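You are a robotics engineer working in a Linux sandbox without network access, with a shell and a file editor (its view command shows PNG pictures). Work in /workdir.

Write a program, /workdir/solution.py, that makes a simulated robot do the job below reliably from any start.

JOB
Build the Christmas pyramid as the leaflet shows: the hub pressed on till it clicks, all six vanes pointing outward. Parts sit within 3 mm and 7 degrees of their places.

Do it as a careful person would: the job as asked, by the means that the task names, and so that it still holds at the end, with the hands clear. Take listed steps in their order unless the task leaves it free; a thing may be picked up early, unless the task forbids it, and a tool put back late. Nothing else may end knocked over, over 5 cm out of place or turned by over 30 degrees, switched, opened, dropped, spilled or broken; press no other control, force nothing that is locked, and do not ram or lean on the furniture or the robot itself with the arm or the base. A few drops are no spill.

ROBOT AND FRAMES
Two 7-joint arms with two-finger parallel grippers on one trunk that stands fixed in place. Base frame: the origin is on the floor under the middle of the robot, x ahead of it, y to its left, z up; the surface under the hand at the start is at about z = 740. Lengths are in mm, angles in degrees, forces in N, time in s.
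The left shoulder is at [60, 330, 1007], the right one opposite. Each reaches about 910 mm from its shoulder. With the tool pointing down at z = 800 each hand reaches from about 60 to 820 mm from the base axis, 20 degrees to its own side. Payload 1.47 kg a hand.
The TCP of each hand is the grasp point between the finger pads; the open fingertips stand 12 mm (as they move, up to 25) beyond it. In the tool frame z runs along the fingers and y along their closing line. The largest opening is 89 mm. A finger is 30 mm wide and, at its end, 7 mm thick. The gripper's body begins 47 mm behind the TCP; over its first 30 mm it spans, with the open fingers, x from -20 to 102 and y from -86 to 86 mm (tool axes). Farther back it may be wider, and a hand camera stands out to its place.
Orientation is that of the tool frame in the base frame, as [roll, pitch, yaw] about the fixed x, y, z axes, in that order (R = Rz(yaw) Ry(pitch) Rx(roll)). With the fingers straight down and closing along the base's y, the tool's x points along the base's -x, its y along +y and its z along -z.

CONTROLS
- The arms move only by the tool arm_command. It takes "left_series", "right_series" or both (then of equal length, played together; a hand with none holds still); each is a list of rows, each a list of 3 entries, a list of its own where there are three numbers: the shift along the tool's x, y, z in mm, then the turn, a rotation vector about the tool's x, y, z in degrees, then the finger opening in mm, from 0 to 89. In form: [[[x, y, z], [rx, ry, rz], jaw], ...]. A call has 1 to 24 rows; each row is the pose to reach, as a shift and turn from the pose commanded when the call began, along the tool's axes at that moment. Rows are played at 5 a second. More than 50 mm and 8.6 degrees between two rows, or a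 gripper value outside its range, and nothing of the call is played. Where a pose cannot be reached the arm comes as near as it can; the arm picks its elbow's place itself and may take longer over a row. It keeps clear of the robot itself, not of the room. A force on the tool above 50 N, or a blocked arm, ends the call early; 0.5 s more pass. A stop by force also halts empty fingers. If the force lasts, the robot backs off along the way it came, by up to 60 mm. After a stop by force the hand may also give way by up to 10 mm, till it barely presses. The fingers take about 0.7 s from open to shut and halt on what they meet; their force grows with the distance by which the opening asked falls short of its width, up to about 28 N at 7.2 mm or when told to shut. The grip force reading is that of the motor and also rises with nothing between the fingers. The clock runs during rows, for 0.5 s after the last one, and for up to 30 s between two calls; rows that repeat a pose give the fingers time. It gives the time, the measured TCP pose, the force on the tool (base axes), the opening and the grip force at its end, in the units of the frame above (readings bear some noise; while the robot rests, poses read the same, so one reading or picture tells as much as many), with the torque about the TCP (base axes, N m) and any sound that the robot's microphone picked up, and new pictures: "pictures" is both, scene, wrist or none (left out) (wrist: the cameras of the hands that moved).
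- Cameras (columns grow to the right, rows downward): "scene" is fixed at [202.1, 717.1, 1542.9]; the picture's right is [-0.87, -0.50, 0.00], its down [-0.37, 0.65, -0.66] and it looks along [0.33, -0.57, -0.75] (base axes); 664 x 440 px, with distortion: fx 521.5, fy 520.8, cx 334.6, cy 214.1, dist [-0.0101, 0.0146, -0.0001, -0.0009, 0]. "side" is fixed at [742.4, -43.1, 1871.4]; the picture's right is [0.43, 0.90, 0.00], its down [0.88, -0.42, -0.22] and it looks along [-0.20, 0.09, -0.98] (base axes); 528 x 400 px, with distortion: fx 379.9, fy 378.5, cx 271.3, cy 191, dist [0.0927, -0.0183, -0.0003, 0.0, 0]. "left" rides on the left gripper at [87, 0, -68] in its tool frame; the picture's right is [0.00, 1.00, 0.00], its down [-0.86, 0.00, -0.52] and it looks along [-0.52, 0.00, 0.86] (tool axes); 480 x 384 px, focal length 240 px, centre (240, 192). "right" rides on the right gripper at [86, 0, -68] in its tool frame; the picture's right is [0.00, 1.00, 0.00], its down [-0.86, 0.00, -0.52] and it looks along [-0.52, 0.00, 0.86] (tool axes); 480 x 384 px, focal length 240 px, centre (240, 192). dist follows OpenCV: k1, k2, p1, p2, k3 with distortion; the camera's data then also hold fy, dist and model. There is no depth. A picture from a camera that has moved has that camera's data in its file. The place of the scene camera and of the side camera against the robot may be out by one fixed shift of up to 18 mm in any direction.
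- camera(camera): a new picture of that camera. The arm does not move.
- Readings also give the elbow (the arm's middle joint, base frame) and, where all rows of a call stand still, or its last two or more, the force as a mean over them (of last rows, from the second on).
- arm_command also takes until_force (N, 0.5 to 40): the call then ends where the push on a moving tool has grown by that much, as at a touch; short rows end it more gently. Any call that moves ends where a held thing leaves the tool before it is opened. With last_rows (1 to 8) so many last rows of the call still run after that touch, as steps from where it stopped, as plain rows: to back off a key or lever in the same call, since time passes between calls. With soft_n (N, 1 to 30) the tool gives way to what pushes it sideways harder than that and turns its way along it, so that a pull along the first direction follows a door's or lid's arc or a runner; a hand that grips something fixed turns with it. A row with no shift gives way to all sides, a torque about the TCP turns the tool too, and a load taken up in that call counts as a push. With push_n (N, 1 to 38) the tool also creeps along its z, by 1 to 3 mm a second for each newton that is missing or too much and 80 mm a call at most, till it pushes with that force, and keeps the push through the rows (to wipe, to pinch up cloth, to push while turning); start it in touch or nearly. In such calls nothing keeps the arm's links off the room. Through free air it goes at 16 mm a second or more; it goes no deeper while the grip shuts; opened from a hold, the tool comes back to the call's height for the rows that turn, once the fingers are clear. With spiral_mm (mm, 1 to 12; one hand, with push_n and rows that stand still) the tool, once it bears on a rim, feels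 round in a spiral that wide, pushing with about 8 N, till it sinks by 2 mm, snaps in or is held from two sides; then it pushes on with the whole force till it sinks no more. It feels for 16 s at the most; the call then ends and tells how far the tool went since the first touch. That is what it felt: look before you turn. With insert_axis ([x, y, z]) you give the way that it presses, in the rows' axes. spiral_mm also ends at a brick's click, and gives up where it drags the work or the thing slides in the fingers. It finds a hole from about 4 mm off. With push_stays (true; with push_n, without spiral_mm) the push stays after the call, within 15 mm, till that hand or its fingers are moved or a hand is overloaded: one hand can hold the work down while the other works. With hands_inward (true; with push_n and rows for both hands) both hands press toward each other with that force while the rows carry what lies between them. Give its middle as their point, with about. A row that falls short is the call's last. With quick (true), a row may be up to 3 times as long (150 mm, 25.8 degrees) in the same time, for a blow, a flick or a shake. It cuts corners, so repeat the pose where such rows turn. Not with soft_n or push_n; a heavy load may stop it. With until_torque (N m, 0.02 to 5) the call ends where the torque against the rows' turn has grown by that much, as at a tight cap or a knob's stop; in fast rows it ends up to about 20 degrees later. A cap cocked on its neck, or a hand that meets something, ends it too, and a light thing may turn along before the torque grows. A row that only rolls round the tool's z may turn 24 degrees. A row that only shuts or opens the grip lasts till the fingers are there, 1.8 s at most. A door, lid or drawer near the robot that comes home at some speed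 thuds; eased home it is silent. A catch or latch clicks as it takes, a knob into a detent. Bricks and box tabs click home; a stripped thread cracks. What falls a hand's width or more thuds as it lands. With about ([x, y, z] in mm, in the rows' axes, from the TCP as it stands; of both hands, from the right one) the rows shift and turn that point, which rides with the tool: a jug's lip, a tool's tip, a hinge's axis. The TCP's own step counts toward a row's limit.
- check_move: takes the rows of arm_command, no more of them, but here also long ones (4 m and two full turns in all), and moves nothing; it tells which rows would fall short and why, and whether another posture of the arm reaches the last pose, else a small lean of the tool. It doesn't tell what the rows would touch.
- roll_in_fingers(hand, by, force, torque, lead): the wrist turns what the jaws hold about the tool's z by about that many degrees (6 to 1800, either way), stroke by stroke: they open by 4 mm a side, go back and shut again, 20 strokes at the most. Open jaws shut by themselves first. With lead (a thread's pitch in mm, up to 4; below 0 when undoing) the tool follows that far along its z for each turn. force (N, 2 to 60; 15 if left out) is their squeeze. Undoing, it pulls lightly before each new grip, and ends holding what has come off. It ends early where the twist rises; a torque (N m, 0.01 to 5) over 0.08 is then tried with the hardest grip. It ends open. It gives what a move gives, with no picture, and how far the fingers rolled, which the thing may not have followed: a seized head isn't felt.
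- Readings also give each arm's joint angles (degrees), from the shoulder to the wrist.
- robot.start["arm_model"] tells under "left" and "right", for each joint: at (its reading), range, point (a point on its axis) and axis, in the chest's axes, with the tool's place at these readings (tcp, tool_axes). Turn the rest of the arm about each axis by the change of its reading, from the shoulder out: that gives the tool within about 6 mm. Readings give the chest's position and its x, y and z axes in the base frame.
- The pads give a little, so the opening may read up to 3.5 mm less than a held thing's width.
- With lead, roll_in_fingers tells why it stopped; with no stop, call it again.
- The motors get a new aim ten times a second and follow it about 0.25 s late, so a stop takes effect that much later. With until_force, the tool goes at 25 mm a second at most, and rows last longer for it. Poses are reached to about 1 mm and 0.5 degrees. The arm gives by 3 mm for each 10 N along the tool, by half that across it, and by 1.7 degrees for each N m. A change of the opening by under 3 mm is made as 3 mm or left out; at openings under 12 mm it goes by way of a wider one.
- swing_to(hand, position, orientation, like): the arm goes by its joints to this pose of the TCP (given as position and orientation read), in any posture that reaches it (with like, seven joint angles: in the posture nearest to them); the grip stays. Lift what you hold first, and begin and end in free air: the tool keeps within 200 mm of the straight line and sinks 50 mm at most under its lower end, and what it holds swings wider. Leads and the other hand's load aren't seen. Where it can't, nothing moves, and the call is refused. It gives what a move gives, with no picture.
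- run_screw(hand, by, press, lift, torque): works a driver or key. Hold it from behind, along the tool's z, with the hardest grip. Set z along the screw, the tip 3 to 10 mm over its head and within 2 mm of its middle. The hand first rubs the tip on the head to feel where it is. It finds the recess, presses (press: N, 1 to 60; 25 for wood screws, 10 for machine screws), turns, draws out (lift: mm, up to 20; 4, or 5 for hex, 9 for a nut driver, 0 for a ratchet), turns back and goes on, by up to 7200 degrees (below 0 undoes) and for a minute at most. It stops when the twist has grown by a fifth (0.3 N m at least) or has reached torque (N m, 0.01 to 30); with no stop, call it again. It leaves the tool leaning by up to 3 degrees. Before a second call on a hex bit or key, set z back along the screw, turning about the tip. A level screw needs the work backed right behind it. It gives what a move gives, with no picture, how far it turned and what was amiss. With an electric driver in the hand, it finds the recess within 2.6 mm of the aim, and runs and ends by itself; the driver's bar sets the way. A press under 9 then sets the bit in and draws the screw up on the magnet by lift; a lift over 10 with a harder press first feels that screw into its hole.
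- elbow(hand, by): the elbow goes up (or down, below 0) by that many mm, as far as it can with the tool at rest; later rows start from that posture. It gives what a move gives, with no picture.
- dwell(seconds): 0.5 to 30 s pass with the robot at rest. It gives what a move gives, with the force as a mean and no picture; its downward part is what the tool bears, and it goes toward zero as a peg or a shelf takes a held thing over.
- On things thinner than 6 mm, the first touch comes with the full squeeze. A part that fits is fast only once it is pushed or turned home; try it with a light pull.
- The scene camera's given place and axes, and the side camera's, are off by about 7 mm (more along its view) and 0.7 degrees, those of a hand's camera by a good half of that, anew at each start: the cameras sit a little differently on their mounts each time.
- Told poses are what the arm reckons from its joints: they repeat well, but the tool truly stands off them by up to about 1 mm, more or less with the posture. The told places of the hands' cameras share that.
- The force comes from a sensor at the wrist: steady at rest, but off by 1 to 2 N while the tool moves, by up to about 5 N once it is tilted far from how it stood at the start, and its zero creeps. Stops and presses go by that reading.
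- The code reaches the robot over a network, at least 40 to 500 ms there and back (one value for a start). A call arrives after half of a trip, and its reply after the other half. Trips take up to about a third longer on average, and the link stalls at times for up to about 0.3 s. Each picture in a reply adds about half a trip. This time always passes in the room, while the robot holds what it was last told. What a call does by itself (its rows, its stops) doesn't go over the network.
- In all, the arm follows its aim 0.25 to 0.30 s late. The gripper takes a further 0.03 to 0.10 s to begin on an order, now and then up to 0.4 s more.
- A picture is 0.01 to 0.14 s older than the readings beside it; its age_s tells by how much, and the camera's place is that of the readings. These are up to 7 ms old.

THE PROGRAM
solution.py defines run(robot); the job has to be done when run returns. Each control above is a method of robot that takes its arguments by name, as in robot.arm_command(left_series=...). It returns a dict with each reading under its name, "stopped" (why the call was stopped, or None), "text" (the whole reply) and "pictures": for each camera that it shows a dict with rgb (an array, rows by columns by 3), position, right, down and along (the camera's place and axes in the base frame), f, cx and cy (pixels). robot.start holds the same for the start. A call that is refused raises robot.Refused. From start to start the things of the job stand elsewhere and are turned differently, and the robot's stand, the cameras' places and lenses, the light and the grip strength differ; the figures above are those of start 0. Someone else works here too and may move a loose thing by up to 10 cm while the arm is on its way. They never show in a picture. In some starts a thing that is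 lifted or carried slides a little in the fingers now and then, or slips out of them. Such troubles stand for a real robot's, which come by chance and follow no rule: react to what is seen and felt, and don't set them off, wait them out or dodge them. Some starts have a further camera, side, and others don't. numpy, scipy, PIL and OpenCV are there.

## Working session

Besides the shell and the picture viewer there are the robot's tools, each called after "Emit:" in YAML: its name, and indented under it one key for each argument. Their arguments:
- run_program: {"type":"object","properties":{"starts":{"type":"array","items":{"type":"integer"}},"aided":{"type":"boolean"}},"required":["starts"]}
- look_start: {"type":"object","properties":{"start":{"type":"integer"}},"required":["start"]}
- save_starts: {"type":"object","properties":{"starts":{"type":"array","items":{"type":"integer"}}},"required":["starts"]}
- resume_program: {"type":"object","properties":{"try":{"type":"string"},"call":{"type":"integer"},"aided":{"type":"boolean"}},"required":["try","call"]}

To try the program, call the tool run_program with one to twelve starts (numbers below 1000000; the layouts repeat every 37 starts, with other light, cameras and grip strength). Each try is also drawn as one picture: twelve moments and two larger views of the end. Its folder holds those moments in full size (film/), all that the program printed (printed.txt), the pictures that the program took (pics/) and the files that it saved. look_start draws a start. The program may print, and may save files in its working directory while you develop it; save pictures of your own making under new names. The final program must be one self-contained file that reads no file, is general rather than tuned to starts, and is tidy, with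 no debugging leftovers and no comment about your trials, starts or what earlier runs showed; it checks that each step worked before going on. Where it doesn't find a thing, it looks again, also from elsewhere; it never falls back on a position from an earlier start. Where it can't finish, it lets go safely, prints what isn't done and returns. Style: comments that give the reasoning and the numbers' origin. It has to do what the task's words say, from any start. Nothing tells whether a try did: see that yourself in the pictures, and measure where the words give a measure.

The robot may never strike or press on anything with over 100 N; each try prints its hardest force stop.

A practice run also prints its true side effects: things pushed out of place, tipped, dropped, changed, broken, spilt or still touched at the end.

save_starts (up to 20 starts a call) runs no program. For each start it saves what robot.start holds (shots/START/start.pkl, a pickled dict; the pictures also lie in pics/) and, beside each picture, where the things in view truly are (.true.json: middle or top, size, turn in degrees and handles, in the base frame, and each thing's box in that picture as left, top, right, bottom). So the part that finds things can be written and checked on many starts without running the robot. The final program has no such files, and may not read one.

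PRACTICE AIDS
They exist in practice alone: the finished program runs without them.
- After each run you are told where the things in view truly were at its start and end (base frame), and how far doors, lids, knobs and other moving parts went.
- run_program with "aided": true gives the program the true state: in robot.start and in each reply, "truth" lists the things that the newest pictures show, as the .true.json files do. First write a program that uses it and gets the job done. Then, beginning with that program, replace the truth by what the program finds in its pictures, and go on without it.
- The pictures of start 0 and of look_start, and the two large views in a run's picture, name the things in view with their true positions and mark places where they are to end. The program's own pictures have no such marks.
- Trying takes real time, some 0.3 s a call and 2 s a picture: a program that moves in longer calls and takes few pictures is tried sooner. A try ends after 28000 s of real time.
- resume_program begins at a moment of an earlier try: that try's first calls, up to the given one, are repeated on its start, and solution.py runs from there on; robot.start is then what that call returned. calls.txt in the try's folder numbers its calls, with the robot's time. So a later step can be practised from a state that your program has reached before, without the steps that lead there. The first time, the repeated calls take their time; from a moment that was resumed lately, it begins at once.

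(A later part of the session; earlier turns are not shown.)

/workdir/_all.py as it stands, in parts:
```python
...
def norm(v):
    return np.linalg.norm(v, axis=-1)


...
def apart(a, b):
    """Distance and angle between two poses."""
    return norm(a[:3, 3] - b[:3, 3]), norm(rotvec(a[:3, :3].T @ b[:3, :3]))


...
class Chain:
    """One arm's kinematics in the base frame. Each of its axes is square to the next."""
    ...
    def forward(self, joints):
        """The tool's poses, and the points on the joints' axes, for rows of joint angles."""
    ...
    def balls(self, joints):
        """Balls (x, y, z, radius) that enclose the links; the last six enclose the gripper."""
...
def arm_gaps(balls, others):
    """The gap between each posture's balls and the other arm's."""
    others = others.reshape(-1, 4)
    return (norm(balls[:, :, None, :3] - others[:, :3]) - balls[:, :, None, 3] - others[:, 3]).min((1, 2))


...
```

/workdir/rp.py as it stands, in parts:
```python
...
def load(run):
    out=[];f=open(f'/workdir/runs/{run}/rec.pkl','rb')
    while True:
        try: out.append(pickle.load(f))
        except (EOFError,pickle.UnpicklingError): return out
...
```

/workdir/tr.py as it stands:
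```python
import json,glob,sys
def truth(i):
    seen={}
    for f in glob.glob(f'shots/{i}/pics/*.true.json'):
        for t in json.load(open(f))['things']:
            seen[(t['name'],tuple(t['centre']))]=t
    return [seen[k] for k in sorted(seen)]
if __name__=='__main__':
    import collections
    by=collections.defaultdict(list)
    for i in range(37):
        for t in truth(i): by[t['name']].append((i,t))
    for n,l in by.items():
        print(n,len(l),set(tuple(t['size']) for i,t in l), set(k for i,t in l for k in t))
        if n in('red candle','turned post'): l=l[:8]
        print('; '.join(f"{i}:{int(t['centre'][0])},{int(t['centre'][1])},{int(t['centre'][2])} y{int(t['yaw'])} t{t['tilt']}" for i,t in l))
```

```bash
cd /workdir && export OMP_NUM_THREADS=1 OPENBLAS_NUM_THREADS=1; cat > q31.py <<'E'
from rp import *
import glob,os
rows=[]
for run in sorted(glob.glob('runs/01[4-9]*')+glob.glob('runs/0[2-9]*')):
    if not os.path.exists(run+'/rec.pkl'): continue
    rec=load(run[5:]);prev=rec[0][2]
    for n,(name,k,r,c) in enumerate(rec):
        if name=='swing_to':
            s=k['hand'];ok=not isinstance(r,str);o='left' if s=='right' else 'right'
            rows.append(dict(run=run[5:],n=n,s=s,q0=np.array(prev[s+'_joint angles']),like=np.array(k['like']),q=np.array(r[s+'_joint angles']) if ok else None,stop=r['stopped'] if ok else r,oq=np.array(prev[o+'_joint angles']),w=prev[s+'_width'],ow=prev[o+'_width'],text=r['text'][:300] if ok else r))
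        if not isinstance(r,str) and 'left_position' in r: prev=r
pickle.dump(rows,open('/tmp/swings3.pkl','wb'));print(len(rows))
E
time python q31.py; sed -n 1,135p src/p4_arm.py
```

```text
27001

# ---------------------------------------------------------------------------------------------
# Arms
# ---------------------------------------------------------------------------------------------

OPEN = 89.0  # the fingers' widest opening


def dot(a, b):
    return (a * b).sum(-1)


def wrap(degrees):
    return (degrees + 180) % 360 - 180


class Chain:
    """One arm's kinematics in the base frame. Each of its axes is square to the next."""

    def __init__(self, start, side):
        model = start['arm_model'][side]
        moved = pose(start['chest position'], np.transpose(start['chest axes']))
        self.axes, self.points = np.zeros((2, 7, 3))
        for j, (reading, axis, point) in enumerate(zip(model['at'], unit(model['axis']), np.array(model['point']))):
            self.axes[j], self.points[j] = moved[:3, :3] @ axis, apply(moved, point)
            moved = moved @ turn(-reading * axis, point)
        self.tool = moved @ pose(model['tcp'], np.transpose(model['tool_axes']))
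        self.shoulder = self.points[0]
        # A margin of 10 degrees leaves room for the robot's own choice of elbow during rows. The
        # tighter bounds on the elbow and the wrist keep the arm from folding onto itself.
        self.low, self.high = (np.array(model['range']) + [10, -10]).T
        self.low[5], self.high[[3, 5]] = -70, (160, 140)
        self.zero = self.angles(self.axes)
        self.last = np.arange(self.low[6], self.high[6] + 1, 5.0)
        self.back = np.array([inv(self.tool) @ turn(-a * self.axes[6], self.points[6]) for a in self.last])

    def angles(self, axes):
        """Each of the first six joints' angles, as the turn from the axis before to the axis after."""
        before = np.concatenate([np.broadcast_to(self.axes[1], axes[..., :1, :].shape), axes[..., :5, :]], -2)
        after = axes[..., 1:, :]
        return np.degrees(np.arctan2(dot(np.cross(before, after), axes[..., :6, :]), dot(before, after)))

    def forward(self, joints):
        """The tool's poses, and the points on the joints' axes, for rows of joint angles."""
        moved, points = np.tile(np.eye(4), (len(joints), 1, 1)), []
        for axis, point, degrees in zip(self.axes, self.points, np.transpose(joints)):
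            points.append(moved[:, :3, :3] @ point + moved[:, :3, 3])
            step = np.tile(np.eye(4), (len(joints), 1, 1))
            step[:, :3, :3] = Rotation.from_rotvec(np.outer(degrees, axis), degrees=True).as_matrix()
            step[:, :3, 3] = point - step[:, :3, :3] @ point
            moved = moved @ step
        return moved @ self.tool, np.stack(points, 1)

    def postures(self, tools):
        """All postures for the tool poses: whose each is, its joint angles, and how awkward it is.

        With the last joint's angle chosen, the wrist's place and axis are known. The distance from
        the shoulder gives the elbow's angle, and the arm's plane follows since the forearm is square
        to the wrist's axis. Vectors in the arm's plane are written as complex numbers.
        """
        last, back = self.last, self.back
        line = (tools[:, None, :3] @ (back @ np.r_[self.points[5], 1])[..., None])[..., 0] - self.shoulder
        wrist = (tools[:, None, :3, :3] @ (back[:, :3, :3] @ self.axes[5])[..., None])[..., 0]
        plane = self.axes[2] + 1j * np.cross(self.axes[3], self.axes[2])
        upper, fore = (self.points[3] - self.shoulder) @ plane, (self.points[5] - self.points[3]) @ plane
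        # The last 8 mm of the reach are left unused: there the elbow is nearly straight.
        spare = abs(upper) + abs(fore) - 8 - norm(line)
        owner, which = np.nonzero((spare > 0) & (norm(line) > 150))
        line, wrist, spare = line[owner, which], wrist[owner, which], spare[owner, which]
        bend = np.arccos((dot(line, line) - abs(upper) ** 2 - abs(fore) ** 2) / (2 * abs(upper * fore)))
        elbow = np.exp(1j * (np.angle(upper / fore) + bend))
        pointing = np.exp(-1j * np.angle(upper + fore * elbow))
        third, fifth = pointing, (self.axes[4] @ plane) * elbow * pointing
        line = unit(line)
        across = wrist - dot(wrist, line)[:, None] * line
        cosine = -fifth.real / fifth.imag * dot(wrist, line) / np.maximum(norm(across), 1e-9)
        found = []
        keep = np.flatnonzero(np.abs(cosine) < 1)
        line, across, cosine = line[keep], unit(across[keep]), cosine[keep, None]
        for way in (1, -1):
            side = cosine * across + way * np.sqrt(1 - cosine ** 2) * np.cross(line, across)
            upper_axis, fore_axis, arm = (c.real[:, None] * line + c.imag[:, None] * side
                                          for c in (third[keep], fifth[keep], upper * pointing[keep]))
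            # The elbow belongs above the line from the shoulder to the wrist.
            raised = dot(unit(arm - dot(arm, line)[:, None] * line), unit(Z - line[:, 2:] * line))
            for flip in (1, -1):
                axes = np.stack([np.broadcast_to(self.axes[0], line.shape),
                                 flip * unit(np.cross(self.axes[0], upper_axis)), upper_axis, np.cross(line, side),
                                 fore_axis, wrist[keep], tools[owner[keep], :3, :3] @ (self.axes[6] @ self.tool[:3, :3])], 1)
                joints = np.c_[wrap(self.angles(axes) - self.zero), last[which[keep]]]
                margin = np.minimum(joints - self.low, self.high - joints).min(1)
                awkward = (3 * (1 - raised) + (joints[:, 2] / 110) ** 2 + (joints[:, 4] / 130) ** 2
                           + 0.8 * ramp(joints[:, 5], -25, -65) + ramp(margin, 25, 0) ** 2 + 1.5 * ramp(spare[keep], 40, 0) ** 2)
                good = (margin >= 0) & (raised > 0.1)
                found.append((owner[keep][good], joints[good], awkward[good]))
        return map(np.concatenate, zip(*found))

    def solve(self, tools, like, effort=1.0):
        """For each pose the best posture and its cost, which is infinite where there is none.

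        Turning a joint 200 degrees away from `like` costs `effort`.
        """
        tools = np.reshape(tools, (-1, 4, 4))
        like = np.broadcast_to(like, (len(tools), 7))
        best, costs = np.array(like), np.full(len(tools), np.inf)
        for first in range(0, len(tools), 500):
            owner, joints, cost = self.postures(tools[first:first + 500])
            owner = owner + first
            cost = cost + effort * norm(joints - like[owner]) / 200
            order = np.lexsort((cost, owner))
            order = order[np.unique(owner[order], return_index=True)[1]]
            best[owner[order]], costs[owner[order]] = joints[order], cost[order]
        return best, costs

    def balls(self, joints):
        """Balls (x, y, z, radius) that enclose the links; the last six enclose the gripper."""
        tools, points = self.forward(np.reshape(joints, (-1, 7)))
        shoulder, elbow, wrist = points[:, 0], points[:, 3], points[:, 5]
        balls = [(shoulder + share * (elbow - shoulder), 70) for share in (0.35, 0.7, 1)]
        balls += [(elbow + share * (wrist - elbow), 66) for share in (0.2, 0.4, 0.6, 0.8, 1)]
        balls += [(tools[:, :3] @ (*place, 1), radius) for place, radius in (
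            ((0, 0, -255), 52), ((0, 0, -205), 48),
            ((0, 0, -160), 52), ((-8, 0, -105), 60), ((0, 42, -50), 48), ((0, -42, -50), 48), ((0, 0, -5), 50),
            ((90, 0, -84), 30))]
        return np.stack([np.c_[centre, np.full(len(centre), radius)] for centre, radius in balls], 1)


class Mishap(Exception):
    """A step did not go as planned; the job goes on from whatever is then seen."""


class Arm:
    """One arm: its latest readings, its moves, and what it holds."""

    def __init__(self, robot, side):
real	0m19.658s
user	0m11.950s
sys	0m5.038s
```

```bash
cd /workdir && export OMP_NUM_THREADS=1 OPENBLAS_NUM_THREADS=1; cat > q32.py <<'E'
from rp import *
rows=pickle.load(open('/tmp/swings3.pkl','rb'))
starts={}
for r in rows:
    if r['run'] not in starts:
        st=pickle.load(open(f"runs/{r['run']}/rec.pkl",'rb'))[2];starts[r['run']]={s:Chain(st,s) for s in('left','right')}
    c=starts[r['run']][r['s']];o=starts[r['run']]['left' if r['s']=='right' else 'right']
    way=np.linspace(r['q0'],r['like'],21);T,P=c.forward(way);a=T[:,:3,3];d=a[-1]-a[0];u=np.clip((a-a[0])@d/max(d@d,1e-6),0,1)
    r['bulge']=norm(a-np.linspace(a[0],a[-1],21)).max();r['seg']=norm(a-a[0]-u[:,None]*d).max();r['sink']=min(a[0,2],a[-1,2])-a[:,2].min()
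    r['dq']=np.abs(r['like']-r['q0']).max();r['nq']=norm(r['like']-r['q0']);r['rot']=apart(T[0],T[-1])[1];r['len']=norm(d)
    r['wz']=P[:,5,2];r['ez']=P[:,3,2]
    B=c.balls(way);r['apart']=arm_gaps(B,o.balls(r['oq'])).min()
    r['dev']=norm(np.diff(c.balls([r['like'],r['q']]),axis=0)).max() if r['q'] is not None and not r['stop'] else -1
pickle.dump(rows,open('/tmp/swings4.pkl','wb'))
E
time python q32.py; cat > q33.py <<'E'
import pickle,numpy as np
np.set_printoptions(suppress=True,linewidth=200)
rows=pickle.load(open('/tmp/swings4.pkl','rb'))
def pr(r): print(r['run'],r['n'],r['s'][0],np.round(r['q0']).astype(int),np.round(r['like']-r['q0']).astype(int),None if r['q'] is None else np.round(r['q']-r['like']).astype(int),' '.join('%s %.0f'%(k,r[k]) for k in('dev','bulge','seg','sink','rot','len','apart')),'dwz %.0f'%(r['wz'][-1]-r['wz'][0]))
if __name__=='__main__':
  new=[r for r in rows if r['run']>='021']
  print(len(new),np.percentile([r['dev'] for r in new],[50,90,99,99.9]))
  for r in rows:
    if r['dev']>60 or (r['run']>='021' and r['dev']>16): pr(r)
  print('refused')
  for r in new:
    if r['q'] is None: pr(r);print('      ',r['text'][:150])
E
python q33.py
```

```text
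18621 [ 1.83180557  3.89882539  9.0194337  15.24725631]
015_start7 820 r [ 15   5   0 148 -58 -53 -62] [-25  35  35 -14  19 -12  12] [-33  40  44   8  24  23 -61] dev 217 bulge 23 seg 22 sink 5 rot 49 len 92 apart 55 dwz -119
017_start1 825 l [-15  28  25 129 -61 -51 -20] [-13  30  16  -9  -4  -9  15] [-30  32  49   1 178  65 162] dev 181 bulge 14 seg 14 sink 1 rot 42 len 37 apart 273 dwz -114
017_start32 937 r [ 14   8   9 151 -34 -57  86] [-54  37  29 -24 -44  -1 -36] [ 35  -8 -38  -2  11 -21   9] dev 113 bulge 40 seg 38 sink 13 rot 38 len 156 apart 105 dwz -91
017_start35 1039 r [-36  30  46 140 -42 -49  33] [-13  19  -7 -35 -74 -20 -33] [ 20  -8 -26   2  14 -14  -7] dev 73 bulge 59 seg 55 sink 0 rot 87 len 133 apart -10 dwz -7
018_start1 5 r [ -9  22  19 115 -12  -3  32] [-11   9  19  17  -9 -60 -42] [-28  59  59   3  30   9 -87] dev 274 bulge 29 seg 28 sink 0 rot 59 len 164 apart 465 dwz -102
018_start1 20 r [-17  -3  28 116  -8  -3  28] [ -2   9  10  16 -14 -60 -38] [100 -31 -90  -6 184  97 166] dev 151 bulge 27 seg 24 sink 1 rot 59 len 161 apart 418 dwz -144
018_start1 35 r [ -4  35   9  78  60  31 -36] [ 47 -19  -6  52 -61 -82 101] [-57  51  93  -5  23 -13 -82] dev 255 bulge 92 seg 53 sink 28 rot 33 len 486 apart 233 dwz -121
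018_start1 46 r [ -6  10  11  78  60  31 -36] [ 49 -20  -8  52 -60 -82 101] [ -51  -24   40  -10  167   81 -142] dev 144 bulge 89 seg 49 sink 29 rot 51 len 421 apart 296 dwz -179
019_start1 5 r [  10   -4   -1  145   15  -32 -141] [ 47  42 -28 -40  37 -24  31] [ -14  -25   13    8 -184  106  164] dev 151 bulge 49 seg 46 sink 0 rot 48 len 198 apart 377 dwz -73
019_start1 15 r [ -6  16  12 107 -84 -50  20] [ 63   5 -25  12 110   1  89] [-61  21  83  -6   4 -16 -45] dev 158 bulge 77 seg 67 sink 0 rot 166 len 127 apart 295 dwz -102
019_start1 22 r [-12  24   5  88 -77 -49 -19] [-11  14  18   9  13  -8   4] [ 47   7 -66  -6  21 -24  24] dev 131 bulge 9 seg 5 sink 0 rot 37 len 93 apart 527 dwz -162
019_start1 61 r [  7  -8  13 134 -56  12   7] [ 53  40 -38 -26 105 -70 -52] [ -12  -24    9    7 -184  110  166] dev 151 bulge 91 seg 69 sink 0 rot 61 len 163 apart 365 dwz -130
019_start1 65 r [  9  -8  12 135 -57  12   8] [-29  30   3 -24  -1 -66 107] [ 49   8 -61  -4   7 -16  17] dev 95 bulge 49 seg 48 sink 0 rot 131 len 198 apart 422 dwz -70
019_start1 96 r [ 46 -14   1 144 110 -50 -20] [ -19   34   11  -14 -110   -6   76] [-49  46  78  -3  17  -8 -71] dev 235 bulge 98 seg 98 sink 0 rot 63 len 340 apart 306 dwz -136
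019_start1 109 r [  9  12   5 116  25 -24   4] [ 50  20 -29  -8  23 -33 -48] [ -15  -23   12    7 -184  107  166] dev 151 bulge 29 seg 26 sink 14 rot 53 len 196 apart 370 dwz -98
019_start1 113 r [ 11  11   2 117  23 -24   7] [ 27  21  -3 -12 -18 -37 -32] [ -10  -19   10    2 -180  105  176] dev 152 bulge 35 seg 34 sink 0 rot 63 len 336 apart 296 dwz -108
019_start1 148 r [-19  -2  61 104   2  37  55] [-30  31  -4  12 -51 -79  95] [  20  -27  -20   -1  179   81 -151] dev 146 bulge 81 seg 65 sink 0 rot 96 len 319 apart 247 dwz -213
019_start1 153 r [-15  -1  47 106 -11  26  32] [ -1  42   9   9  -9 -63 -75] [ -8  14  21   2  20   2 -34] dev 66 bulge 33 seg 18 sink 0 rot 65 len 132 apart 313 dwz -257
019_start1 243 r [ 20 -24   3 144 -14  22   0] [ 30  43 -16 -29  63 -75  15] [113 -71 -84  -8 -17 -29 -44] dev 203 bulge 76 seg 43 sink 0 rot 87 len 199 apart 376 dwz -102
019_start1 257 r [ 54   8 -34 136   1 -47  45] [ -1  34   6 -37  50  -7 -18] [  25  -10  -35    6 -180   90 -180] dev 152 bulge 31 seg 28 sink 0 rot 29 len 98 apart 383 dwz -63
019_start1 275 r [ 36  17 -13 116 -29 -36 -54] [-18  32  12 -54 -29 -12 -75] [-17 -18  37  19 179  76 166] dev 151 bulge 30 seg 16 sink 0 rot 107 len 116 apart 306 dwz 19
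019_start1 286 r [ 10  17  20 119  18 -50  33] [-19  32  17 -33 -75 -10 -15] [  -7  -27    3   18  189  119 -172] dev 152 bulge 46 seg 20 sink 0 rot 64 len 101 apart 382 dwz -53
019_start1 291 r [-20  10  46 116  52 -49  12] [   1   39  -13  -33 -110   -6   96] [  -9  -24    9   16  187  106 -174] dev 152 bulge 93 seg 93 sink 0 rot 67 len 164 apart 484 dwz -132
019_start1 295 r [-20  10  47 116  53 -49  11] [  32   21  -36  -20  -63   -4 -110] [-15 -15  17   0 180  89 179] dev 151 bulge 51 seg 47 sink 0 rot 158 len 222 apart 419 dwz -76
019_start1 321 r [  -6   20   18   85 -111  -32   17] [ 52   3 -29  22 110 -11 -88] [ -74   16   92   -9 -160   71  119] dev 171 bulge 78 seg 28 sink 0 rot 25 len 154 apart 248 dwz -159
019_start1 333 r [ 37 -15  -4 124  61 -33  44] [-25  13  14  -1 -50  -7 -22] [111 -27 -86  -5  21 -11 -50] dev 134 bulge 20 seg 20 sink 0 rot 70 len 74 apart 439 dwz -69
019_start1 364 r [ -10   -2  -12  118 -108  -51  -65] [ 45  24  -8   5 110  -9  89] [  83  -73  -67   -3 -173  103  114] dev 258 bulge 79 seg 54 sink 0 rot 167 len 205 apart 463 dwz -189
019_start1 390 r [ 30   9   2 132  13 -43  12] [ -4  33   3 -41 -20 -12  -2] [-51  11  71   1 178  91 135] dev 164 bulge 19 seg 7 sink 0 rot 28 len 149 apart 335 dwz -50
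019_start1 401 r [ 39   3  -6 144 -10 -63 -15] [  7  41   2 -58  49  12 -10] [  -5  -18   -2    6 -182   88  177] dev 154 bulge 39 seg 34 sink 0 rot 35 len 220 apart 302 dwz -25
019_start2 10 r [  9  19  -1  98 -83 -31  66] [ 24  -2 -18  22  50 -14 -29] [ 42  40 -70  -8  -2 -24  52] dev 195 bulge 24 seg 18 sink 0 rot 19 len 32 apart 397 dwz -100
019_start2 79 r [ 42  -6  -5 128  49 -17   9] [ -23   38   12  -31  -79  -28 -110] [-13 -11  23  -5 180  70 179] dev 154 bulge 52 seg 48 sink 0 rot 177 len 163 apart 309 dwz -109
019_start2 163 r [-51   9  52 110 -88 -41   3] [ 32   6 -17   6  38  -7  75] [-92 -50  68  -7   8 -26  35] dev 165 bulge 12 seg 8 sink 0 rot 111 len 101 apart 412 dwz -81
019_start2 206 r [ 39  18 -10 126  13 -34 -11] [ 13  31 -13 -48  50 -22 -28] [  -6  -27    6   21 -190  111  176] dev 152 bulge 44 seg 24 sink 0 rot 45 len 153 apart 341 dwz 3
019_start2 214 r [ 32  20   1 111 -18 -33 -49] [ 18  27 -22 -32  75 -21   8] [  -7  -25    7   17 -188  106  175] dev 151 bulge 49 seg 39 sink 0 rot 73 len 206 apart 260 dwz -51
019_start2 227 r [10 29 22 89 14 -7 30] [-43   1  12  27 -77 -51 -10] [  29  -28  -26    9  186  116 -162] dev 150 bulge 71 seg 71 sink 0 rot 66 len 203 apart 431 dwz -125
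019_start2 247 r [-44 -28  66 122 -71  23 -52] [ 13  57 -29  -9  27 -75  37] [ 146  -69 -128   -5  183   72  166] dev 151 bulge 66 seg 49 sink 0 rot 130 len 137 apart 363 dwz -186
019_start2 253 r [-13   8  37 100 -45 -15 -74] [  6  17  -3  17   4 -48  18] [ 133  -65 -116   -1  180   91  164] dev 152 bulge 20 seg 19 sink 0 rot 54 len 152 apart 316 dwz -212
019_start2 257 r [-11   8  34  98 -51 -15 -68] [  8  36  -8 -11 -16 -42 -72] [-35  17  67  12 164  69 167] dev 152 bulge 23 seg 19 sink 0 rot 69 len 173 apart 355 dwz -234
019_start2 342 r [ 15   8  18 111 -25   5 -23] [-22  16  17   6 -16 -68 -32] [ 133  -66 -116   -1  180   91  163] dev 150 bulge 38 seg 31 sink 0 rot 61 len 98 apart 287 dwz -132
019_start4 13 r [  38    5  -11  148   -6  -46 -100] [-31  26  32 -38 -44  -9  50] [  67   38 -106  -10   31  -34   60] dev 251 bulge 31 seg 18 sink 0 rot 46 len 176 apart 283 dwz -1
019_start4 71 r [ -8  19 -15 116 -71 -43 -90] [ 40  24   6 -30  87  -6 110] [-154  -76  144   -1 -180   79 -165] dev 149 bulge 62 seg 51 sink 0 rot 168 len 349 apart 450 dwz -49
019_start4 86 r [ 31  -9 -26 140 -82 -33  17] [ 16  21   9  -5  75 -20  62] [ 48  30 -66  -3 -15  -8  46] dev 157 bulge 35 seg 22 sink 0 rot 115 len 129 apart 355 dwz -97
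019_start4 117 r [ 12   0   1 123 -23   6  83] [ 31  16  -5   7  21 -70   7] [ -88  -45   83   -4  176  106 -148] dev 161 bulge 48 seg 42 sink 0 rot 58 len 272 apart 299 dwz -146
019_start4 121 r [  4   0   9 123 -23   6  83] [ 75  -2 -32  22  63 -64  -2] [ 54  62 -89   5 -58  15  92] dev 271 bulge 83 seg 65 sink 0 rot 56 len 256 apart 309 dwz -108
019_start4 228 r [ 15 -21   1 141  31 -17 -33] [-40  57  15 -52 -97 -45  43] [ -30  -19   39   17  181  110 -180] dev 153 bulge 98 seg 87 sink 0 rot 51 len 141 apart 495 dwz -103
019_start4 319 r [  0 -33   2 144  15   5 103] [ -26   57   25  -29  -84  -63 -103] [-36  46  68 -11 -98  48  62] dev 224 bulge 81 seg 80 sink 0 rot 166 len 228 apart 480 dwz -166
019_start4 350 r [ 54  15 -17 131  33 -57 -19] [ -39   23   26  -55 -110    3  -90] [ 39  16 -73  -6  36 -26  22] dev 121 bulge 105 seg 36 sink 0 rot 167 len 209 apart 246 dwz 100
020_start1 1223 r [ 92  38 -79 117  -4 -19 105] [  4  29 -12 -19   9  10  -5] [ -38  -45   71   -9 -119   46   64] dev 217 bulge 24 seg 20 sink 0 rot 30 len 166 apart 243 dwz 18
020_start2 280 r [ 34 -40 -45 123 -33  33 -58] [ 55 -10 -41   0 -40 -42 -52] [  5  21 -15  -7 -14 -20  28] dev 99 bulge 53 seg 42 sink 0 rot 87 len 253 apart 551 dwz -175
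021_start82 818 l [   7    9   17  124   10   -8 -117] [ -7   3   3   1 -19  -5  17] [ -5   0   8   0  17   0 -16] dev 21 bulge 2 seg 2 sink 0 rot 3 len 11 apart 72 dwz -19
021_start84 789 l [-19 -31  -5 123   3  75  -5] [ -4  92  36 -50  60  36   5] [ 14  -4 -23  -1  15  11  -3] dev 48 bulge 77 seg 39 sink 11 rot 113 len 406 apart 44 dwz -380
021_start86 890 r [ 24 -20  13 144 -18  -8  52] [ -2   2  -1   1 -14  -4  12] [  2   0   1   2  15   0 -13] dev 18 bulge 1 seg 1 sink 0 rot 2 len 26 apart 28 dwz -17
022_start79 1197 r [ 24 -29 -18 113 -28  74 -65] [-44 -37  10  -9   9 -15  50] [-132   21   -1   -5  117   62  -55] dev 391 bulge 75 seg 74 sink 0 rot 104 len 477 apart 229 dwz 95
022_start79 1198 r [-151  -46   -9   98   98  121  -70] [ 44   5   2   8 -32 -15  22] [-5  1  2  0  3  3 -1] dev 16 bulge 20 seg 18 sink 0 rot 44 len 155 apart 253 dwz -42
022_start79 1226 l [  56   -9  -27  117  -33  -12 -121] [  3   3   0   3  12  -1 -14] [ -6   1   4  -2 -13   0  13] dev 17 bulge 1 seg 1 sink 0 rot 5 len 47 apart 326 dwz -31
023_start110 18 l [ 84  -8  -8 119 -29  83 129] [-21 -52   5  37  -4   6 -19] [-4  0  3  0  2 -2 -2] dev 19 bulge 28 seg 27 sink 0 rot 0 len 250 apart 210 dwz -13
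024_start120 810 l [ -33   13   96  140 -104  109  -45] [ 1 11 -1  0 -1  2  0] [ 0 -3 -1  0  2 -3  1] dev 17 bulge 1 seg 1 sink 0 rot 9 len 40 apart 74 dwz -1
024_start121 242 r [ 10   6  29  91 -22 106 -55] [-16  39  57  34 -87 -13 -55] [ 1 -5 -3  0  3 -4  1] dev 23 bulge 104 seg 99 sink 20 rot 132 len 278 apart 26 dwz -226
025_start130 1142 r [ 40  22   3 109  28  -9   8] [  3   0  -2   4 -12  -2  13] [  0   0   3  -1  13   0 -12] dev 17 bulge 1 seg 0 sink 0 rot 2 len 42 apart 251 dwz -22
025_start130 1143 r [ 43  22   4 112  29 -12   9] [  5   0  -4   5 -15  -3  16] [ -5   0   8  -1  15   0 -15] dev 19 bulge 1 seg 1 sink 0 rot 2 len 45 apart 237 dwz -23
028_start142 1089 l [ 34  10  -8 122   0  -3 -72] [  6   0  -4   2   3  -7 -18] [  0   0  -2   0 -13   0  12] dev 17 bulge 1 seg 1 sink 0 rot 17 len 26 apart 54 dwz -8
028_start143 907 r [-32  55  27  82  61 102 -44] [  4  21  14 -22  -3  -8 -76] [ 12  -6 -25  -2  21  12  -4] dev 45 bulge 7 seg 6 sink 0 rot 86 len 92 apart 33 dwz -59
029_start147 984 l [  52    5   12  135    8   -2 -124] [ 43 -66 -79 -29  25 104 -36] [-189   99  171   -2   15   15  -15] dev 107 bulge 107 seg 106 sink 0 rot 72 len 523 apart 54 dwz 189
029_start153 906 r [ 19  14  18 126   1 -17  87] [ -1  -2  -5  -2 -13   4  23] [ -5   0   8   0  16   0 -16] dev 20 bulge 1 seg 1 sink 0 rot 13 len 43 apart 41 dwz 22
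refused
021_start67 734 r [20 23 -4 55 -3 97 35] [  8   7   1  12  15 -31 110] None dev -1 bulge 10 seg 9 sink 0 rot 105 len 219 apart 45 dwz -138
       it found no way there; nothing moved
021_start70 974 r [  2  53  -2  64  11  58 -14] [ 30 -51   6  31  42   3 108] None dev -1 bulge 80 seg 80 sink 0 rot 98 len 653 apart 214 dwz 276
       it found no way there; nothing moved
021_start72 82 l [ -12   42    1   76  -40   49 -100] [ 13  -6  -7 -10  52  35  80] None dev -1 bulge 28 seg 7 sink 0 rot 104 len 256 apart 228 dwz 122
       it found no way there; nothing moved
021_start80 884 l [  3  17   6 115  28  52  41] [ 24  -6  -9  11 -22 -56 -89] None dev -1 bulge 41 seg 34 sink 0 rot 132 len 172 apart 66 dwz -13
       it found no way there; nothing moved
021_start80 931 l [ 67  27 -22  96 -30  54  20] [ 13  52 -10 -44 -37  46 100] None dev -1 bulge 54 seg 43 sink 19 rot 102 len 69 apart 57 dwz -244
       it found no way there; nothing moved
021_start80 934 l [ 76  62 -29  66 -54  84  87] [  4  17  -3 -15 -13  15  33] None dev -1 bulge 7 seg 4 sink 0 rot 42 len 64 apart 56 dwz -97
       it found no way there; nothing moved
021_start80 1010 r [ 78  -2 -77  87  34 120   6] [ -35   30   63  -17  -45  -47 -126] None dev -1 bulge 18 seg 17 sink 0 rot 155 len 318 apart 55 dwz -127
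       it found no way there; nothing moved
021_start82 447 r [ 72  56 -10  68 -56  70 -62] [-42 -21  23  -1  49  20  67] None dev -1 bulge 45 seg 43 sink 0 rot 124 len 209 apart 123 dwz 222
       it found no way there; nothing moved
022_start74 657 r [  67   49   -4   74  -18   31 -142] [-27 -16   9 -12  18  23 111] None dev -1 bulge 24 seg 23 sink 0 rot 147 len 344 apart 94 dwz 234
       it found no way there; nothing moved
022_start74 928 r [-20 -31  -5 123   3  75  -5] [ 44  76   8 -77  23   6 110] None dev -1 bulge 120 seg 117 sink 0 rot 73 len 600 apart 49 dwz -94
       it found no way there; nothing moved
022_start79 202 l [  0  51   4  73  28  37 118] [ 24  -6  -8 -13 -24  20 -99] None dev -1 bulge 14 seg 13 sink 0 rot 139 len 238 apart 195 dwz 136
       it found no way there; nothing moved
022_start79 205 l [ 31  43  -5  56  -4  64 -13] [ 17  -4  -6  -8 -14  13 -67] None dev -1 bulge 5 seg 5 sink 0 rot 82 len 149 apart 167 dwz 91
       it found no way there; nothing moved
022_start79 957 r [-20  64  10  52  39  63 153] [  30  -19  -16   15  -32   -9 -102] None dev -1 bulge 19 seg 19 sink 0 rot 146 len 164 apart 321 dwz 111
       it found no way there; nothing moved
022_start79 958 r [-20  64  10  52  39  63 153] [  30  -19  -16   15  -32   -9 -102] None dev -1 bulge 19 seg 19 sink 0 rot 146 len 164 apart 321 dwz 111
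       it found no way there; nothing moved
022_start79 959 r [-20  64  10  52  39  63 153] [  17  -16    2   11  -35   -2 -106] None dev -1 bulge 9 seg 8 sink 0 rot 144 len 158 apart 344 dwz 103
       it found no way there; nothing moved
022_start79 1089 r [ -2  31   8  52  38 120  35] [  34    8  -18   -4  -22  -30 -110] None dev -1 bulge 17 seg 15 sink 0 rot 122 len 199 apart 55 dwz -58
       it found no way there; nothing moved
022_start91 117 l [12 39 11 65 -8 74 20] [ 10  13  -2  -2  32 -21  85] None dev -1 bulge 10 seg 3 sink 0 rot 97 len 218 apart 35 dwz -124
       it found no way there; nothing moved
023_start102 89 l [ 14  37   0  82   5  43 -13] [  26    6   -3  -10  -28   -1 -117] None dev -1 bulge 12 seg 11 sink 0 rot 160 len 249 apart 64 dwz 1
       it found no way there; nothing moved
023_start102 300 r [ 40  50  -3  59  19  44 147] [ -7  -5   1   7 -13  -2 -97] None dev -1 bulge 2 seg 2 sink 0 rot 101 len 108 apart 280 dwz 6
       it found no way there; nothing moved
023_start102 301 r [ 40  50  -3  59  19  44 147] [ -7  -5   1   7 -13  -2 -97] None dev -1 bulge 2 seg 2 sink 0 rot 101 len 108 apart 280 dwz 6
       it found no way there; nothing moved
023_start102 858 r [-21  54   4  65  26  47 112] [  39  -24   -6    2  -22   23 -122] None dev -1 bulge 43 seg 40 sink 0 rot 173 len 447 apart 83 dwz 228
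       it found no way there; nothing moved
023_start103 985 l [  17    0   11  113 -108   -7   24] [ 32  15 -13 -12  53  93  -8] None dev -1 bulge 97 seg 91 sink 0 rot 82 len 165 apart 57 dwz -38
       it found no way there; nothing moved
023_start104 450 l [ 14  42  -2  79  -3 104  -5] [-18 -14  27 -19  35 -23 110] None dev -1 bulge 59 seg 55 sink 0 rot 107 len 414 apart 42 dwz 263
       it found no way there; nothing moved
023_start105 494 l [ 54  60 -14  72 -37 108 140] [ -44  -42   31   20   49    1 -126] None dev -1 bulge 44 seg 32 sink 0 rot 145 len 212 apart 73 dwz 286
       it found no way there; nothing moved
023_start106 262 l [  5  19   8 104   0  36  11] [  27   21  -12  -32  -25   15 -131] None dev -1 bulge 9 seg 9 sink 4 rot 165 len 162 apart 72 dwz -3
       it found no way there; nothing moved
023_start106 761 r [-3 54  3 63 34 54 97] [  29  -13    4  -17  -37   29 -102] None dev -1 bulge 33 seg 29 sink 0 rot 155 len 357 apart 47 dwz 233
       it found no way there; nothing moved
023_start108 58 l [-6 47  4 65 30 60 97] [  24   -4   -6    7  -26   -9 -111] None dev -1 bulge 7 seg 7 sink 2 rot 146 len 162 apart 257 dwz 1
       it found no way there; nothing moved
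023_start108 306 l [ 23  24  -4  80   8  58 -36] [  21   -6   -2   -4  -24  -16 -104] None dev -1 bulge 17 seg 14 sink 0 rot 137 len 254 apart 230 dwz 78
       it found no way there; nothing moved
023_start111 552 r [  66   48   -3   74  -19   31 -141] [-27 -15   9 -13  19  24 111] None dev -1 bulge 24 seg 23 sink 0 rot 147 len 344 apart 94 dwz 232
       it found no way there; nothing moved
023_start111 951 r [ 35  23   7  86  10  54 -17] [-12   4   1  -7  25   1 127] None dev -1 bulge 5 seg 2 sink 0 rot 151 len 87 apart 40 dwz 6
       it found no way there; nothing moved
024_start114 141 l [-19 -31  -5 122   3  76  -5] [ 87  39 -23   6 -66 -50 -80] None dev -1 bulge 136 seg 120 sink 0 rot 161 len 526 apart 32 dwz -250
       it found no way there; nothing moved
024_start114 144 l [ 36  -5 -18 126 -40  42 -58] [ 32  13 -10   2 -22 -17 -26] None dev -1 bulge 20 seg 20 sink 0 rot 73 len 252 apart 33 dwz -88
       it found no way there; nothing moved
024_start114 150 l [ 52   3 -15 128 -59  28 -80] [ 16   5 -13   0  -3  -3  -5] None dev -1 bulge 2 seg 1 sink 0 rot 14 len 57 apart 33 dwz -32
       it found no way there; nothing moved
024_start114 155 l [ 52   0 -13 128 -61  26 -83] [ 11   4 -10   0  -1   0  -1] None dev -1 bulge 1 seg 0 sink 0 rot 5 len 33 apart 49 dwz -23
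       it found no way there; nothing moved
024_start114 440 r [ -8  16  15 110 -73 -10 -67] [ -8   2  10 -17  71  60 -33] None dev -1 bulge 81 seg 66 sink 0 rot 57 len 104 apart 122 dwz 89
       it found no way there; nothing moved
024_start114 890 r [  8  46   6  75   6  43 104] [  18  -26   -7   -7   -9   16 -112] None dev -1 bulge 24 seg 24 sink 0 rot 132 len 364 apart 187 dwz 290
       it found no way there; nothing moved
024_start115 686 r [-32  34  -2 101  62  58 -13] [  66    0   -3  -40  -73   13 -122] None dev -1 bulge 56 seg 56 sink 0 rot 127 len 562 apart 76 dwz 235
       it found no way there; nothing moved
024_start115 920 l [  61   10  -23  121  -74   -6 -101] [-10 -25  11  11  44  13  11] None dev -1 bulge 18 seg 16 sink 0 rot 60 len 180 apart 44 dwz 93
       it found no way there; nothing moved
024_start116 868 l [ 44  51   6  66 -13  60 -45] [-11 -39  10  48  93 -46 100] None dev -1 bulge 82 seg 77 sink 0 rot 177 len 176 apart 185 dwz 78
       it found no way there; nothing moved
024_start116 898 r [-19 -31  -5 122   3  76  -5] [ 39  39  14   1  -2 -81  96] None dev -1 bulge 104 seg 103 sink 0 rot 63 len 511 apart 90 dwz -234
       it found no way there; nothing moved
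024_start117 843 r [  2  50   2  69  -3  53 125] [ 26 -29   6  23 -58  22 -85] None dev -1 bulge 26 seg 24 sink 0 rot 144 len 284 apart 84 dwz 143
       it found no way there; nothing moved
024_start118 720 r [33 39 -9 48 16 96 86] [  5  -7  14   6 -22 -23 -76] None dev -1 bulge 12 seg 8 sink 0 rot 95 len 124 apart 114 dwz 29
       it found no way there; nothing moved
024_start119 460 r [ 73  56 -10  68 -56  71 -62] [-42 -21  23   0  49  20  67] None dev -1 bulge 45 seg 44 sink 0 rot 124 len 207 apart 125 dwz 221
       it found no way there; nothing moved
024_start122 1054 r [ 86  55 -31  65 -64 112  -4] [  6  31 -28 -23  26   0 -16] None dev -1 bulge 16 seg 10 sink 0 rot 9 len 114 apart 116 dwz -129
       it found no way there; nothing moved
025_start126 760 l [ 57  48  -2  75 -14  48 -95] [-10 -35  -2  40 115 -18 130] None dev -1 bulge 51 seg 48 sink 0 rot 123 len 188 apart 142 dwz 88
       it found no way there; nothing moved
025_start127 872 l [-43  23  42 118  68  75 117] [  23  -54  -46    4  -64    0 -122] None dev -1 bulge 65 seg 52 sink 15 rot 157 len 387 apart 222 dwz 277
       it found no way there; nothing moved
025_start129 1025 l [ -8 -22  -2  90  14  55  -8] [-6 49  8 28 50 36 63] None dev -1 bulge 117 seg 93 sink 0 rot 157 len 575 apart 482 dwz -487
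       it found no way there; nothing moved
025_start130 236 r [ 42  44   0  67  25  47 128] [  -7    0    3  -11  -29   12 -122] None dev -1 bulge 8 seg 2 sink 0 rot 137 len 145 apart 52 dwz 69
       it found no way there; nothing moved
025_start130 1011 r [ 14  13  -9 130  -8  33  -6] [-33  14  24 -38  77  77 -94] None dev -1 bulge 99 seg 63 sink 1 rot 113 len 327 apart 500 dwz 96
       it found no way there; nothing moved
025_start130 1041 l [  35    7    6  111   49   17 -137] [  19   21  -19  -44 -100   71  127] None dev -1 bulge 109 seg 49 sink 34 rot 93 len 188 apart 63 dwz 92
       it found no way there; nothing moved
025_start131 1002 l [ 67   4 -10 120  90  -8  91] [-41 -15   5   1 -38  37 -43] None dev -1 bulge 35 seg 35 sink 0 rot 62 len 246 apart 32 dwz 95
       it found no way there; nothing moved
025_start134 473 r [ 55  47   0  65 -13  77 -50] [-41 -21  -8  -2  34   0 115] None dev -1 bulge 41 seg 40 sink 0 rot 171 len 477 apart 122 dwz 221
       it found no way there; nothing moved
025_start134 739 r [-20  36   0  87  -3  61 -47] [ 30   7  -6 -34  54  32 127] None dev -1 bulge 57 seg 54 sink 0 rot 110 len 519 apart 49 dwz 137
       it found no way there; nothing moved
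025_start149 1110 l [ 73  11 -37  89 -33  67  10] [  9  80 -25 -48  -6  23 100] None dev -1 bulge 65 seg 47 sink 0 rot 93 len 278 apart 118 dwz -427
       it found no way there; nothing moved
025_start149 1113 l [ 79  65 -52  57 -38  83  77] [  3  27  -9 -15  -1   7  33] None dev -1 bulge 10 seg 6 sink 0 rot 36 len 140 apart 118 dwz -190
       it found no way there; nothing moved
025_start149 1164 r [-20 -31  -4 123   4  76  -5] [ 47  62  14 -38  49 -34 110] None dev -1 bulge 114 seg 114 sink 0 rot 103 len 666 apart 60 dwz -198
       it found no way there; nothing moved
025_start149 1182 r [ 30  31   4  84  54  43 105] [ -50  -62   -9   39  -50   32 -110] None dev -1 bulge 115 seg 115 sink 0 rot 102 len 666 apart 62 dwz 194
       it found no way there; nothing moved
028_start137 881 l [ 35  10  14 118  94  10 146] [-27 -21  -9   2 -46  33 -76] None dev -1 bulge 42 seg 42 sink 0 rot 104 len 293 apart 30 dwz 122
       it found no way there; nothing moved
028_start139 295 r [ 41  51  -3  57  19  45 148] [ -4  -3  -2   5 -12   0 -93] None dev -1 bulge 2 seg 2 sink 0 rot 97 len 102 apart 70 dwz 8
       it found no way there; nothing moved
028_start139 296 r [ 41  51  -3  57  19  45 148] [ -4  -3  -2   5 -12   0 -93] None dev -1 bulge 2 seg 2 sink 0 rot 97 len 102 apart 70 dwz 8
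       it found no way there; nothing moved
028_start141 490 l [ 14  42  -2  79  -3 104  -5] [-18 -14  28 -19  35 -23 110] None dev -1 bulge 59 seg 55 sink 0 rot 107 len 414 apart 44 dwz 260
       it found no way there; nothing moved
028_start142 112 r [  61   68   -9   50  -28   24 -130] [-28 -43  10  17  33  46 106] None dev -1 bulge 67 seg 63 sink 0 rot 158 len 408 apart 127 dwz 334
       it found no way there; nothing moved
028_start145 682 r [ 49  51   1  70  21  32 142] [  -3   -4   -1    1  -27   17 -111] None dev -1 bulge 9 seg 5 sink 1 rot 130 len 105 apart 213 dwz 33
       it found no way there; nothing moved
028_start145 987 l [  4  16   7 107  28  48  21] [  22    1   -6    7  -34  -54 -106] None dev -1 bulge 49 seg 38 sink 0 rot 156 len 186 apart 58 dwz -43
       it found no way there; nothing moved
028_start146 378 r [  9  21   2 102 -71  -8 -59] [-10  -3   9 -16  65  60 -16] None dev -1 bulge 77 seg 59 sink 0 rot 65 len 143 apart 138 dwz 127
       it found no way there; nothing moved
029_start148 525 r [  66   48   -3   74  -20   31 -141] [-27 -15   8 -14  19  24 110] None dev -1 bulge 24 seg 24 sink 0 rot 147 len 347 apart 93 dwz 233
       it found no way there; nothing moved
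029_start151 493 r [ 35  37   1  65  -2  66 -15] [-19  -9   1  -4  15   7  95] None dev -1 bulge 8 seg 8 sink 0 rot 116 len 208 apart 53 dwz 115
       it found no way there; nothing moved
029_start151 1130 l [ 45  -4   3 117 -26  26 -58] [-12  44  -8 -71  30  69  88] None dev -1 bulge 53 seg 33 sink 0 rot 131 len 184 apart 59 dwz 64
       it found no way there; nothing moved
029_start152 695 r [-34  34   0 100  60  57 -12] [  67    1   -4  -41  -72   15 -118] None dev -1 bulge 56 seg 56 sink 0 rot 132 len 559 apart 76 dwz 234
       it found no way there; nothing moved
029_start154 482 l [  6  42   4  78 -16 103 -15] [ -7  15  11 -31  49 -22  95] None dev -1 bulge 48 seg 48 sink 12 rot 107 len 307 apart 45 dwz 35
       it found no way there; nothing moved
029_start154 883 l [ -1  15  12 115  29  50  31] [ 38  -3 -23   8 -18 -55 -99] None dev -1 bulge 41 seg 34 sink 0 rot 138 len 175 apart 44 dwz -20
       it found no way there; nothing moved
029_start154 977 l [ 72  57 -14  67 -31  35  -6] [ -70  -26   55  -17   88   68 -109] None dev -1 bulge 131 seg 74 sink 0 rot 101 len 575 apart 106 dwz 389
       it found no way there; nothing moved
029_start156 479 r [ 73  56 -10  68 -56  71 -63] [-41 -21  22  -2  49  21  68] None dev -1 bulge 45 seg 43 sink 0 rot 124 len 209 apart 121 dwz 223
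       it found no way there; nothing moved
029_start156 970 l [  44   16    5  114   74   -4 -174] [ 13  -6 -18 -19 -66  60  90] None dev -1 bulge 77 seg 68 sink 0 rot 39 len 122 apart 43 dwz 163
       it found no way there; nothing moved
029_start175 158 r [14 50  0 67 29 78 56] [  40  -43   -8   32  -54  -10 -116] None dev -1 bulge 14 seg 13 sink 0 rot 171 len 274 apart 75 dwz 203
       it found no way there; nothing moved
029_start175 1051 r [-19 -31  -5 123   3  75  -5] [ 30  33  57 -49 -32  25 -20] None dev -1 bulge 82 seg 82 sink 0 rot 103 len 507 apart 25 dwz 113
       it found no way there; nothing moved
029_start175 1054 r [  4  -9  31  90 -19  92 -18] [  7  11  22 -16 -10   8  -7] None dev -1 bulge 11 seg 10 sink 0 rot 30 len 181 apart 45 dwz 39
       it found no way there; nothing moved
029_start175 1060 r [ 13  -9  41  99 -23  80 -20] [ 4  4  0  2 -1 -2  0] None dev -1 bulge 1 seg 1 sink 0 rot 6 len 47 apart 34 dwz -29
       it found no way there; nothing moved
029_start175 1061 r [ 13  -9  41  99 -23  80 -20] [-1  1  3 -4  0  4  0] None dev -1 bulge 0 seg 0 sink 0 rot 1 len 21 apart 34 dwz 15
       it found no way there; nothing moved
029_start175 1062 r [ 13  -9  41  99 -23  80 -20] [ 4  4  0  2 -1 -2  0] None dev -1 bulge 1 seg 1 sink 0 rot 6 len 47 apart 34 dwz -29
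       it found no way there; nothing moved
029_start175 1063 r [ 13  -9  41  99 -23  80 -20] [ 1  1  0  1  0 -1  0] None dev -1 bulge 0 seg 0 sink 0 rot 2 len 15 apart 35 dwz -9
       it found no way there; nothing moved
029_start175 1064 r [ 13  -9  41  99 -23  80 -20] [-1  1  3 -4  0  4  0] None dev -1 bulge 0 seg 0 sink 0 rot 1 len 21 apart 34 dwz 15
       it found no way there; nothing moved
029_start175 1065 r [ 13  -9  41  99 -23  80 -20] [-2  1  4 -4  0  4  0] None dev -1 bulge 0 seg 0 sink 0 rot 0 len 24 apart 35 dwz 20
       it found no way there; nothing moved
real	1m18.526s
user	1m17.562s
sys	0m0.714s
```

```bash
cd /workdir && export OMP_NUM_THREADS=1 OPENBLAS_NUM_THREADS=1; cat > q34.py <<'E'
from rp import *
from q33 import rows,pr
st=pickle.load(open("runs/029_start147/rec.pkl",'rb'))[2];C={s:Chain(st,s) for s in('left','right')}
print(st['arm_model']['left']['range'])
new=[r for r in rows if r['run']>='021' and r['q'] is not None]
S=[r for r in rows if r['run']>='017' and r['q'] is not None and r['like'][1]<-56]
print(len(S),[ (t,sum(r['like'][1]<t for r in new)) for t in(-35,-40,-45,-50,-55,-60)])
for r in sorted(S,key=lambda r:r['like'][1])[:45]:
    P=C[r['s']].forward([r['like']])[1][0]
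    print(r['run'],r['n'],r['s'][0],np.round(r['like']).astype(int),'elb',np.round(P[3]).astype(int),'dq %.0f dev %.0f ap %.0f'%(r['dq'],r['dev'],r['apart']))
E
python q34.py; grep -n "def at_trunk" -A14 src/*.py
```

```text
[[-175.0, 175.0], [-116.0, 118.0], [-175.0, 175.0], [-3.0, 181.0], [-175.0, 175.0], [-95.0, 178.0], [-175.0, 175.0]]
53 [(-35, np.int64(140)), (-40, np.int64(85)), (-45, np.int64(28)), (-50, np.int64(10)), (-55, np.int64(6)), (-60, np.int64(2))]
020_start2 38 r [-55 -74  82 124 -23  29  30] elb [ -55  -71 1097] dq 49 dev 1 ap 230
020_start1 636 r [-67 -72  92 139  34 -22  90] elb [  -2  -53 1097] dq 6 dev 3 ap 234
020_start1 723 r [148 -69 -94 115  -6 -19  35] elb [ 321 -433 1107] dq 7 dev 8 ap 336
020_start1 657 r [ 76 -69 -77 145  19  16 -55] elb [  46 -604 1122] dq 96 dev 1 ap 460
020_start1 1103 r [-89 -68  95 130   9 -33 -80] elb [ 107  -55 1110] dq 3 dev 5 ap 244
020_start2 978 r [135 -68 -73 141  32 -46 100] elb [ 284 -482 1131] dq 14 dev 2 ap 343
020_start1 1152 r [-69 -68  71 127  39  22 -25] elb [  13  -65 1134] dq 72 dev 9 ap 243
020_start1 104 r [-98 -67  89 128 -23 -32  65] elb [ 151  -71 1121] dq 13 dev 1 ap 271
020_start1 722 r [144 -67 -91 115  -6 -20  38] elb [ 310 -444 1122] dq 6 dev 7 ap 356
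022_start79 1197 r [-19 -66  -8 104 -19  59 -15] elb [-176 -255 1172] dq 50 dev 391 ap 229
020_start1 635 r [-63 -66  90 137  34 -22  92] elb [ -14  -67 1126] dq 6 dev 3 ap 245
020_start2 1181 r [-69 -66  87 123  16 -31 -40] elb [  15  -63 1130] dq 16 dev 5 ap 238
020_start1 105 r [-95 -65  88 127 -24 -32  55] elb [ 136  -71 1131] dq 10 dev 3 ap 267
020_start2 1361 r [-74 -65  88 139  39 -15  10] elb [  38  -61 1134] dq 28 dev 8 ap 242
020_start1 1102 r [-86 -64  93 130  10 -34 -81] elb [  92  -61 1131] dq 3 dev 4 ap 249
020_start1 103 r [-95 -64  86 128 -26 -21  56] elb [ 136  -75 1140] dq 49 dev 7 ap 272
020_start2 39 r [-67 -64  80 110 -29  15  20] elb [   7  -72 1145] dq 15 dev 2 ap 230
020_start1 721 r [141 -64 -89 115  -6 -22  41] elb [ 297 -454 1138] dq 5 dev 4 ap 379
020_start1 106 r [-92 -63  88 127 -24 -32  45] elb [ 122  -71 1141] dq 11 dev 5 ap 265
020_start2 1180 r [-73 -61  93 121  20 -29 -26] elb [  35  -68 1146] dq 17 dev 4 ap 246
020_start1 107 r [-89 -61  88 127 -25 -32  35] elb [ 108  -73 1150] dq 7 dev 3 ap 265
029_start147 984 l [  95  -61  -68  106   33  102 -160] elb [ 128  572 1167] dq 104 dev 107 ap 54
020_start2 631 r [  85  -61  -72  136  -28    6 -145] elb [  87 -581 1164] dq 52 dev 2 ap 501
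020_start1 634 r [-60 -61  88 135  35 -21  93] elb [ -22  -83 1152] dq 6 dev 3 ap 257
020_start1 720 r [137 -61 -86 116  -6 -24  45] elb [ 282 -463 1154] dq 4 dev 3 ap 403
020_start1 286 r [ -89  -61   93  129   10  -35 -120] elb [ 110  -73 1149] dq 14 dev 8 ap 255
020_start1 285 r [ -88  -60   95  126   16  -34 -140] elb [ 104  -71 1147] dq 10 dev 11 ap 261
020_start1 1101 r [-82 -60  90 129  12 -35 -82] elb [  78  -71 1152] dq 4 dev 5 ap 255
020_start2 1079 r [128 -60 -79 122   6  -6 125] elb [ 254 -495 1161] dq 26 dev 7 ap 369
020_start1 724 r [147 -60 -97 121  -9 -28  26] elb [ 304 -426 1147] dq 14 dev 1 ap 329
020_start1 406 r [145 -60 -93 139   5 -53 -20] elb [ 297 -434 1153] dq 15 dev 3 ap 335
020_start1 108 r [-85 -59  89 126 -13 -33  39] elb [  90  -75 1157] dq 13 dev 3 ap 261
020_start1 882 r [-71 -59  87 104 -22  36 -10] elb [  26  -76 1159] dq 39 dev 11 ap 234
020_start2 447 r [113 -59 -65 126  86 -20 -62] elb [ 198 -532 1176] dq 9 dev 26 ap 382
023_start110 18 l [ 63 -59  -3 156 -32  89 110] elb [ -39  532 1202] dq 52 dev 19 ap 210
020_start2 398 r [ 86 -58 -85 139 -30 -39 -65] elb [  95 -580 1164] dq 4 dev 3 ap 596
017_start36 33 r [  5 -58  -1 155 -28  80 100] elb [-161 -350 1206] dq 39 dev 1 ap 305
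020_start1 287 r [ -91  -58   92  131    7  -36 -106] elb [ 117  -81 1160] dq 10 dev 2 ap 260
020_start1 1244 r [-53 -58 100 137  42 -22 -65] elb [ -53  -96 1153] dq 6 dev 5 ap 252
020_start1 637 r [-54 -58  80 135  29 -28  74] elb [ -41 -102 1169] dq 14 dev 4 ap 234
020_start1 1379 r [139 -58 -78 140  33 -50  20] elb [ 277 -448 1172] dq 15 dev 9 ap 343
020_start2 446 r [122 -58 -64 122  96 -19 -61] elb [ 225 -505 1183] dq 9 dev 2 ap 307
020_start1 719 r [134 -57 -84 116  -6 -25  49] elb [ 265 -471 1170] dq 4 dev 2 ap 427
020_start1 91 r [-93 -57  96 103 -27 -43  95] elb [ 126  -84 1162] dq 10 dev 8 ap 254
020_start1 109 r [-81 -57  91 126   0 -34  41] elb [  73  -79 1166] dq 15 dev 3 ap 259
src/p5_motion.py:67:def at_trunk(balls):
src/p5_motion.py-68-    """Whether a wrist or hand is at the trunk, which lies behind x = 130 and up to 150 mm over the shoulders."""
src/p5_motion.py-69-    return ((balls[:, 6:, 0] - balls[:, 6:, 3] < 130) & (balls[:, 6:, 2] - balls[:, 6:, 3] < 1160)).any(1)
src/p5_motion.py-70-
src/p5_motion.py-71-
src/p5_motion.py-72-def best_way(nodes, clear):
src/p5_motion.py-73-    """The quickest way from the first posture to the second by way of others, or None.
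src/p5_motion.py-74-
src/p5_motion.py-75-    A leg is only checked once it lies on the quickest way that is left.
src/p5_motion.py-76-    """
src/p5_motion.py-77-    queue, reached = [(0.0, 0.0, [0])], set()
src/p5_motion.py-78-    while queue:
src/p5_motion.py-79-        _, spent, way = heapq.heappop(queue)
src/p5_motion.py-80-        here = way[-1]
src/p5_motion.py-81-        if here in reached or (here and not clear(nodes[way[-2]], nodes[here])):
```

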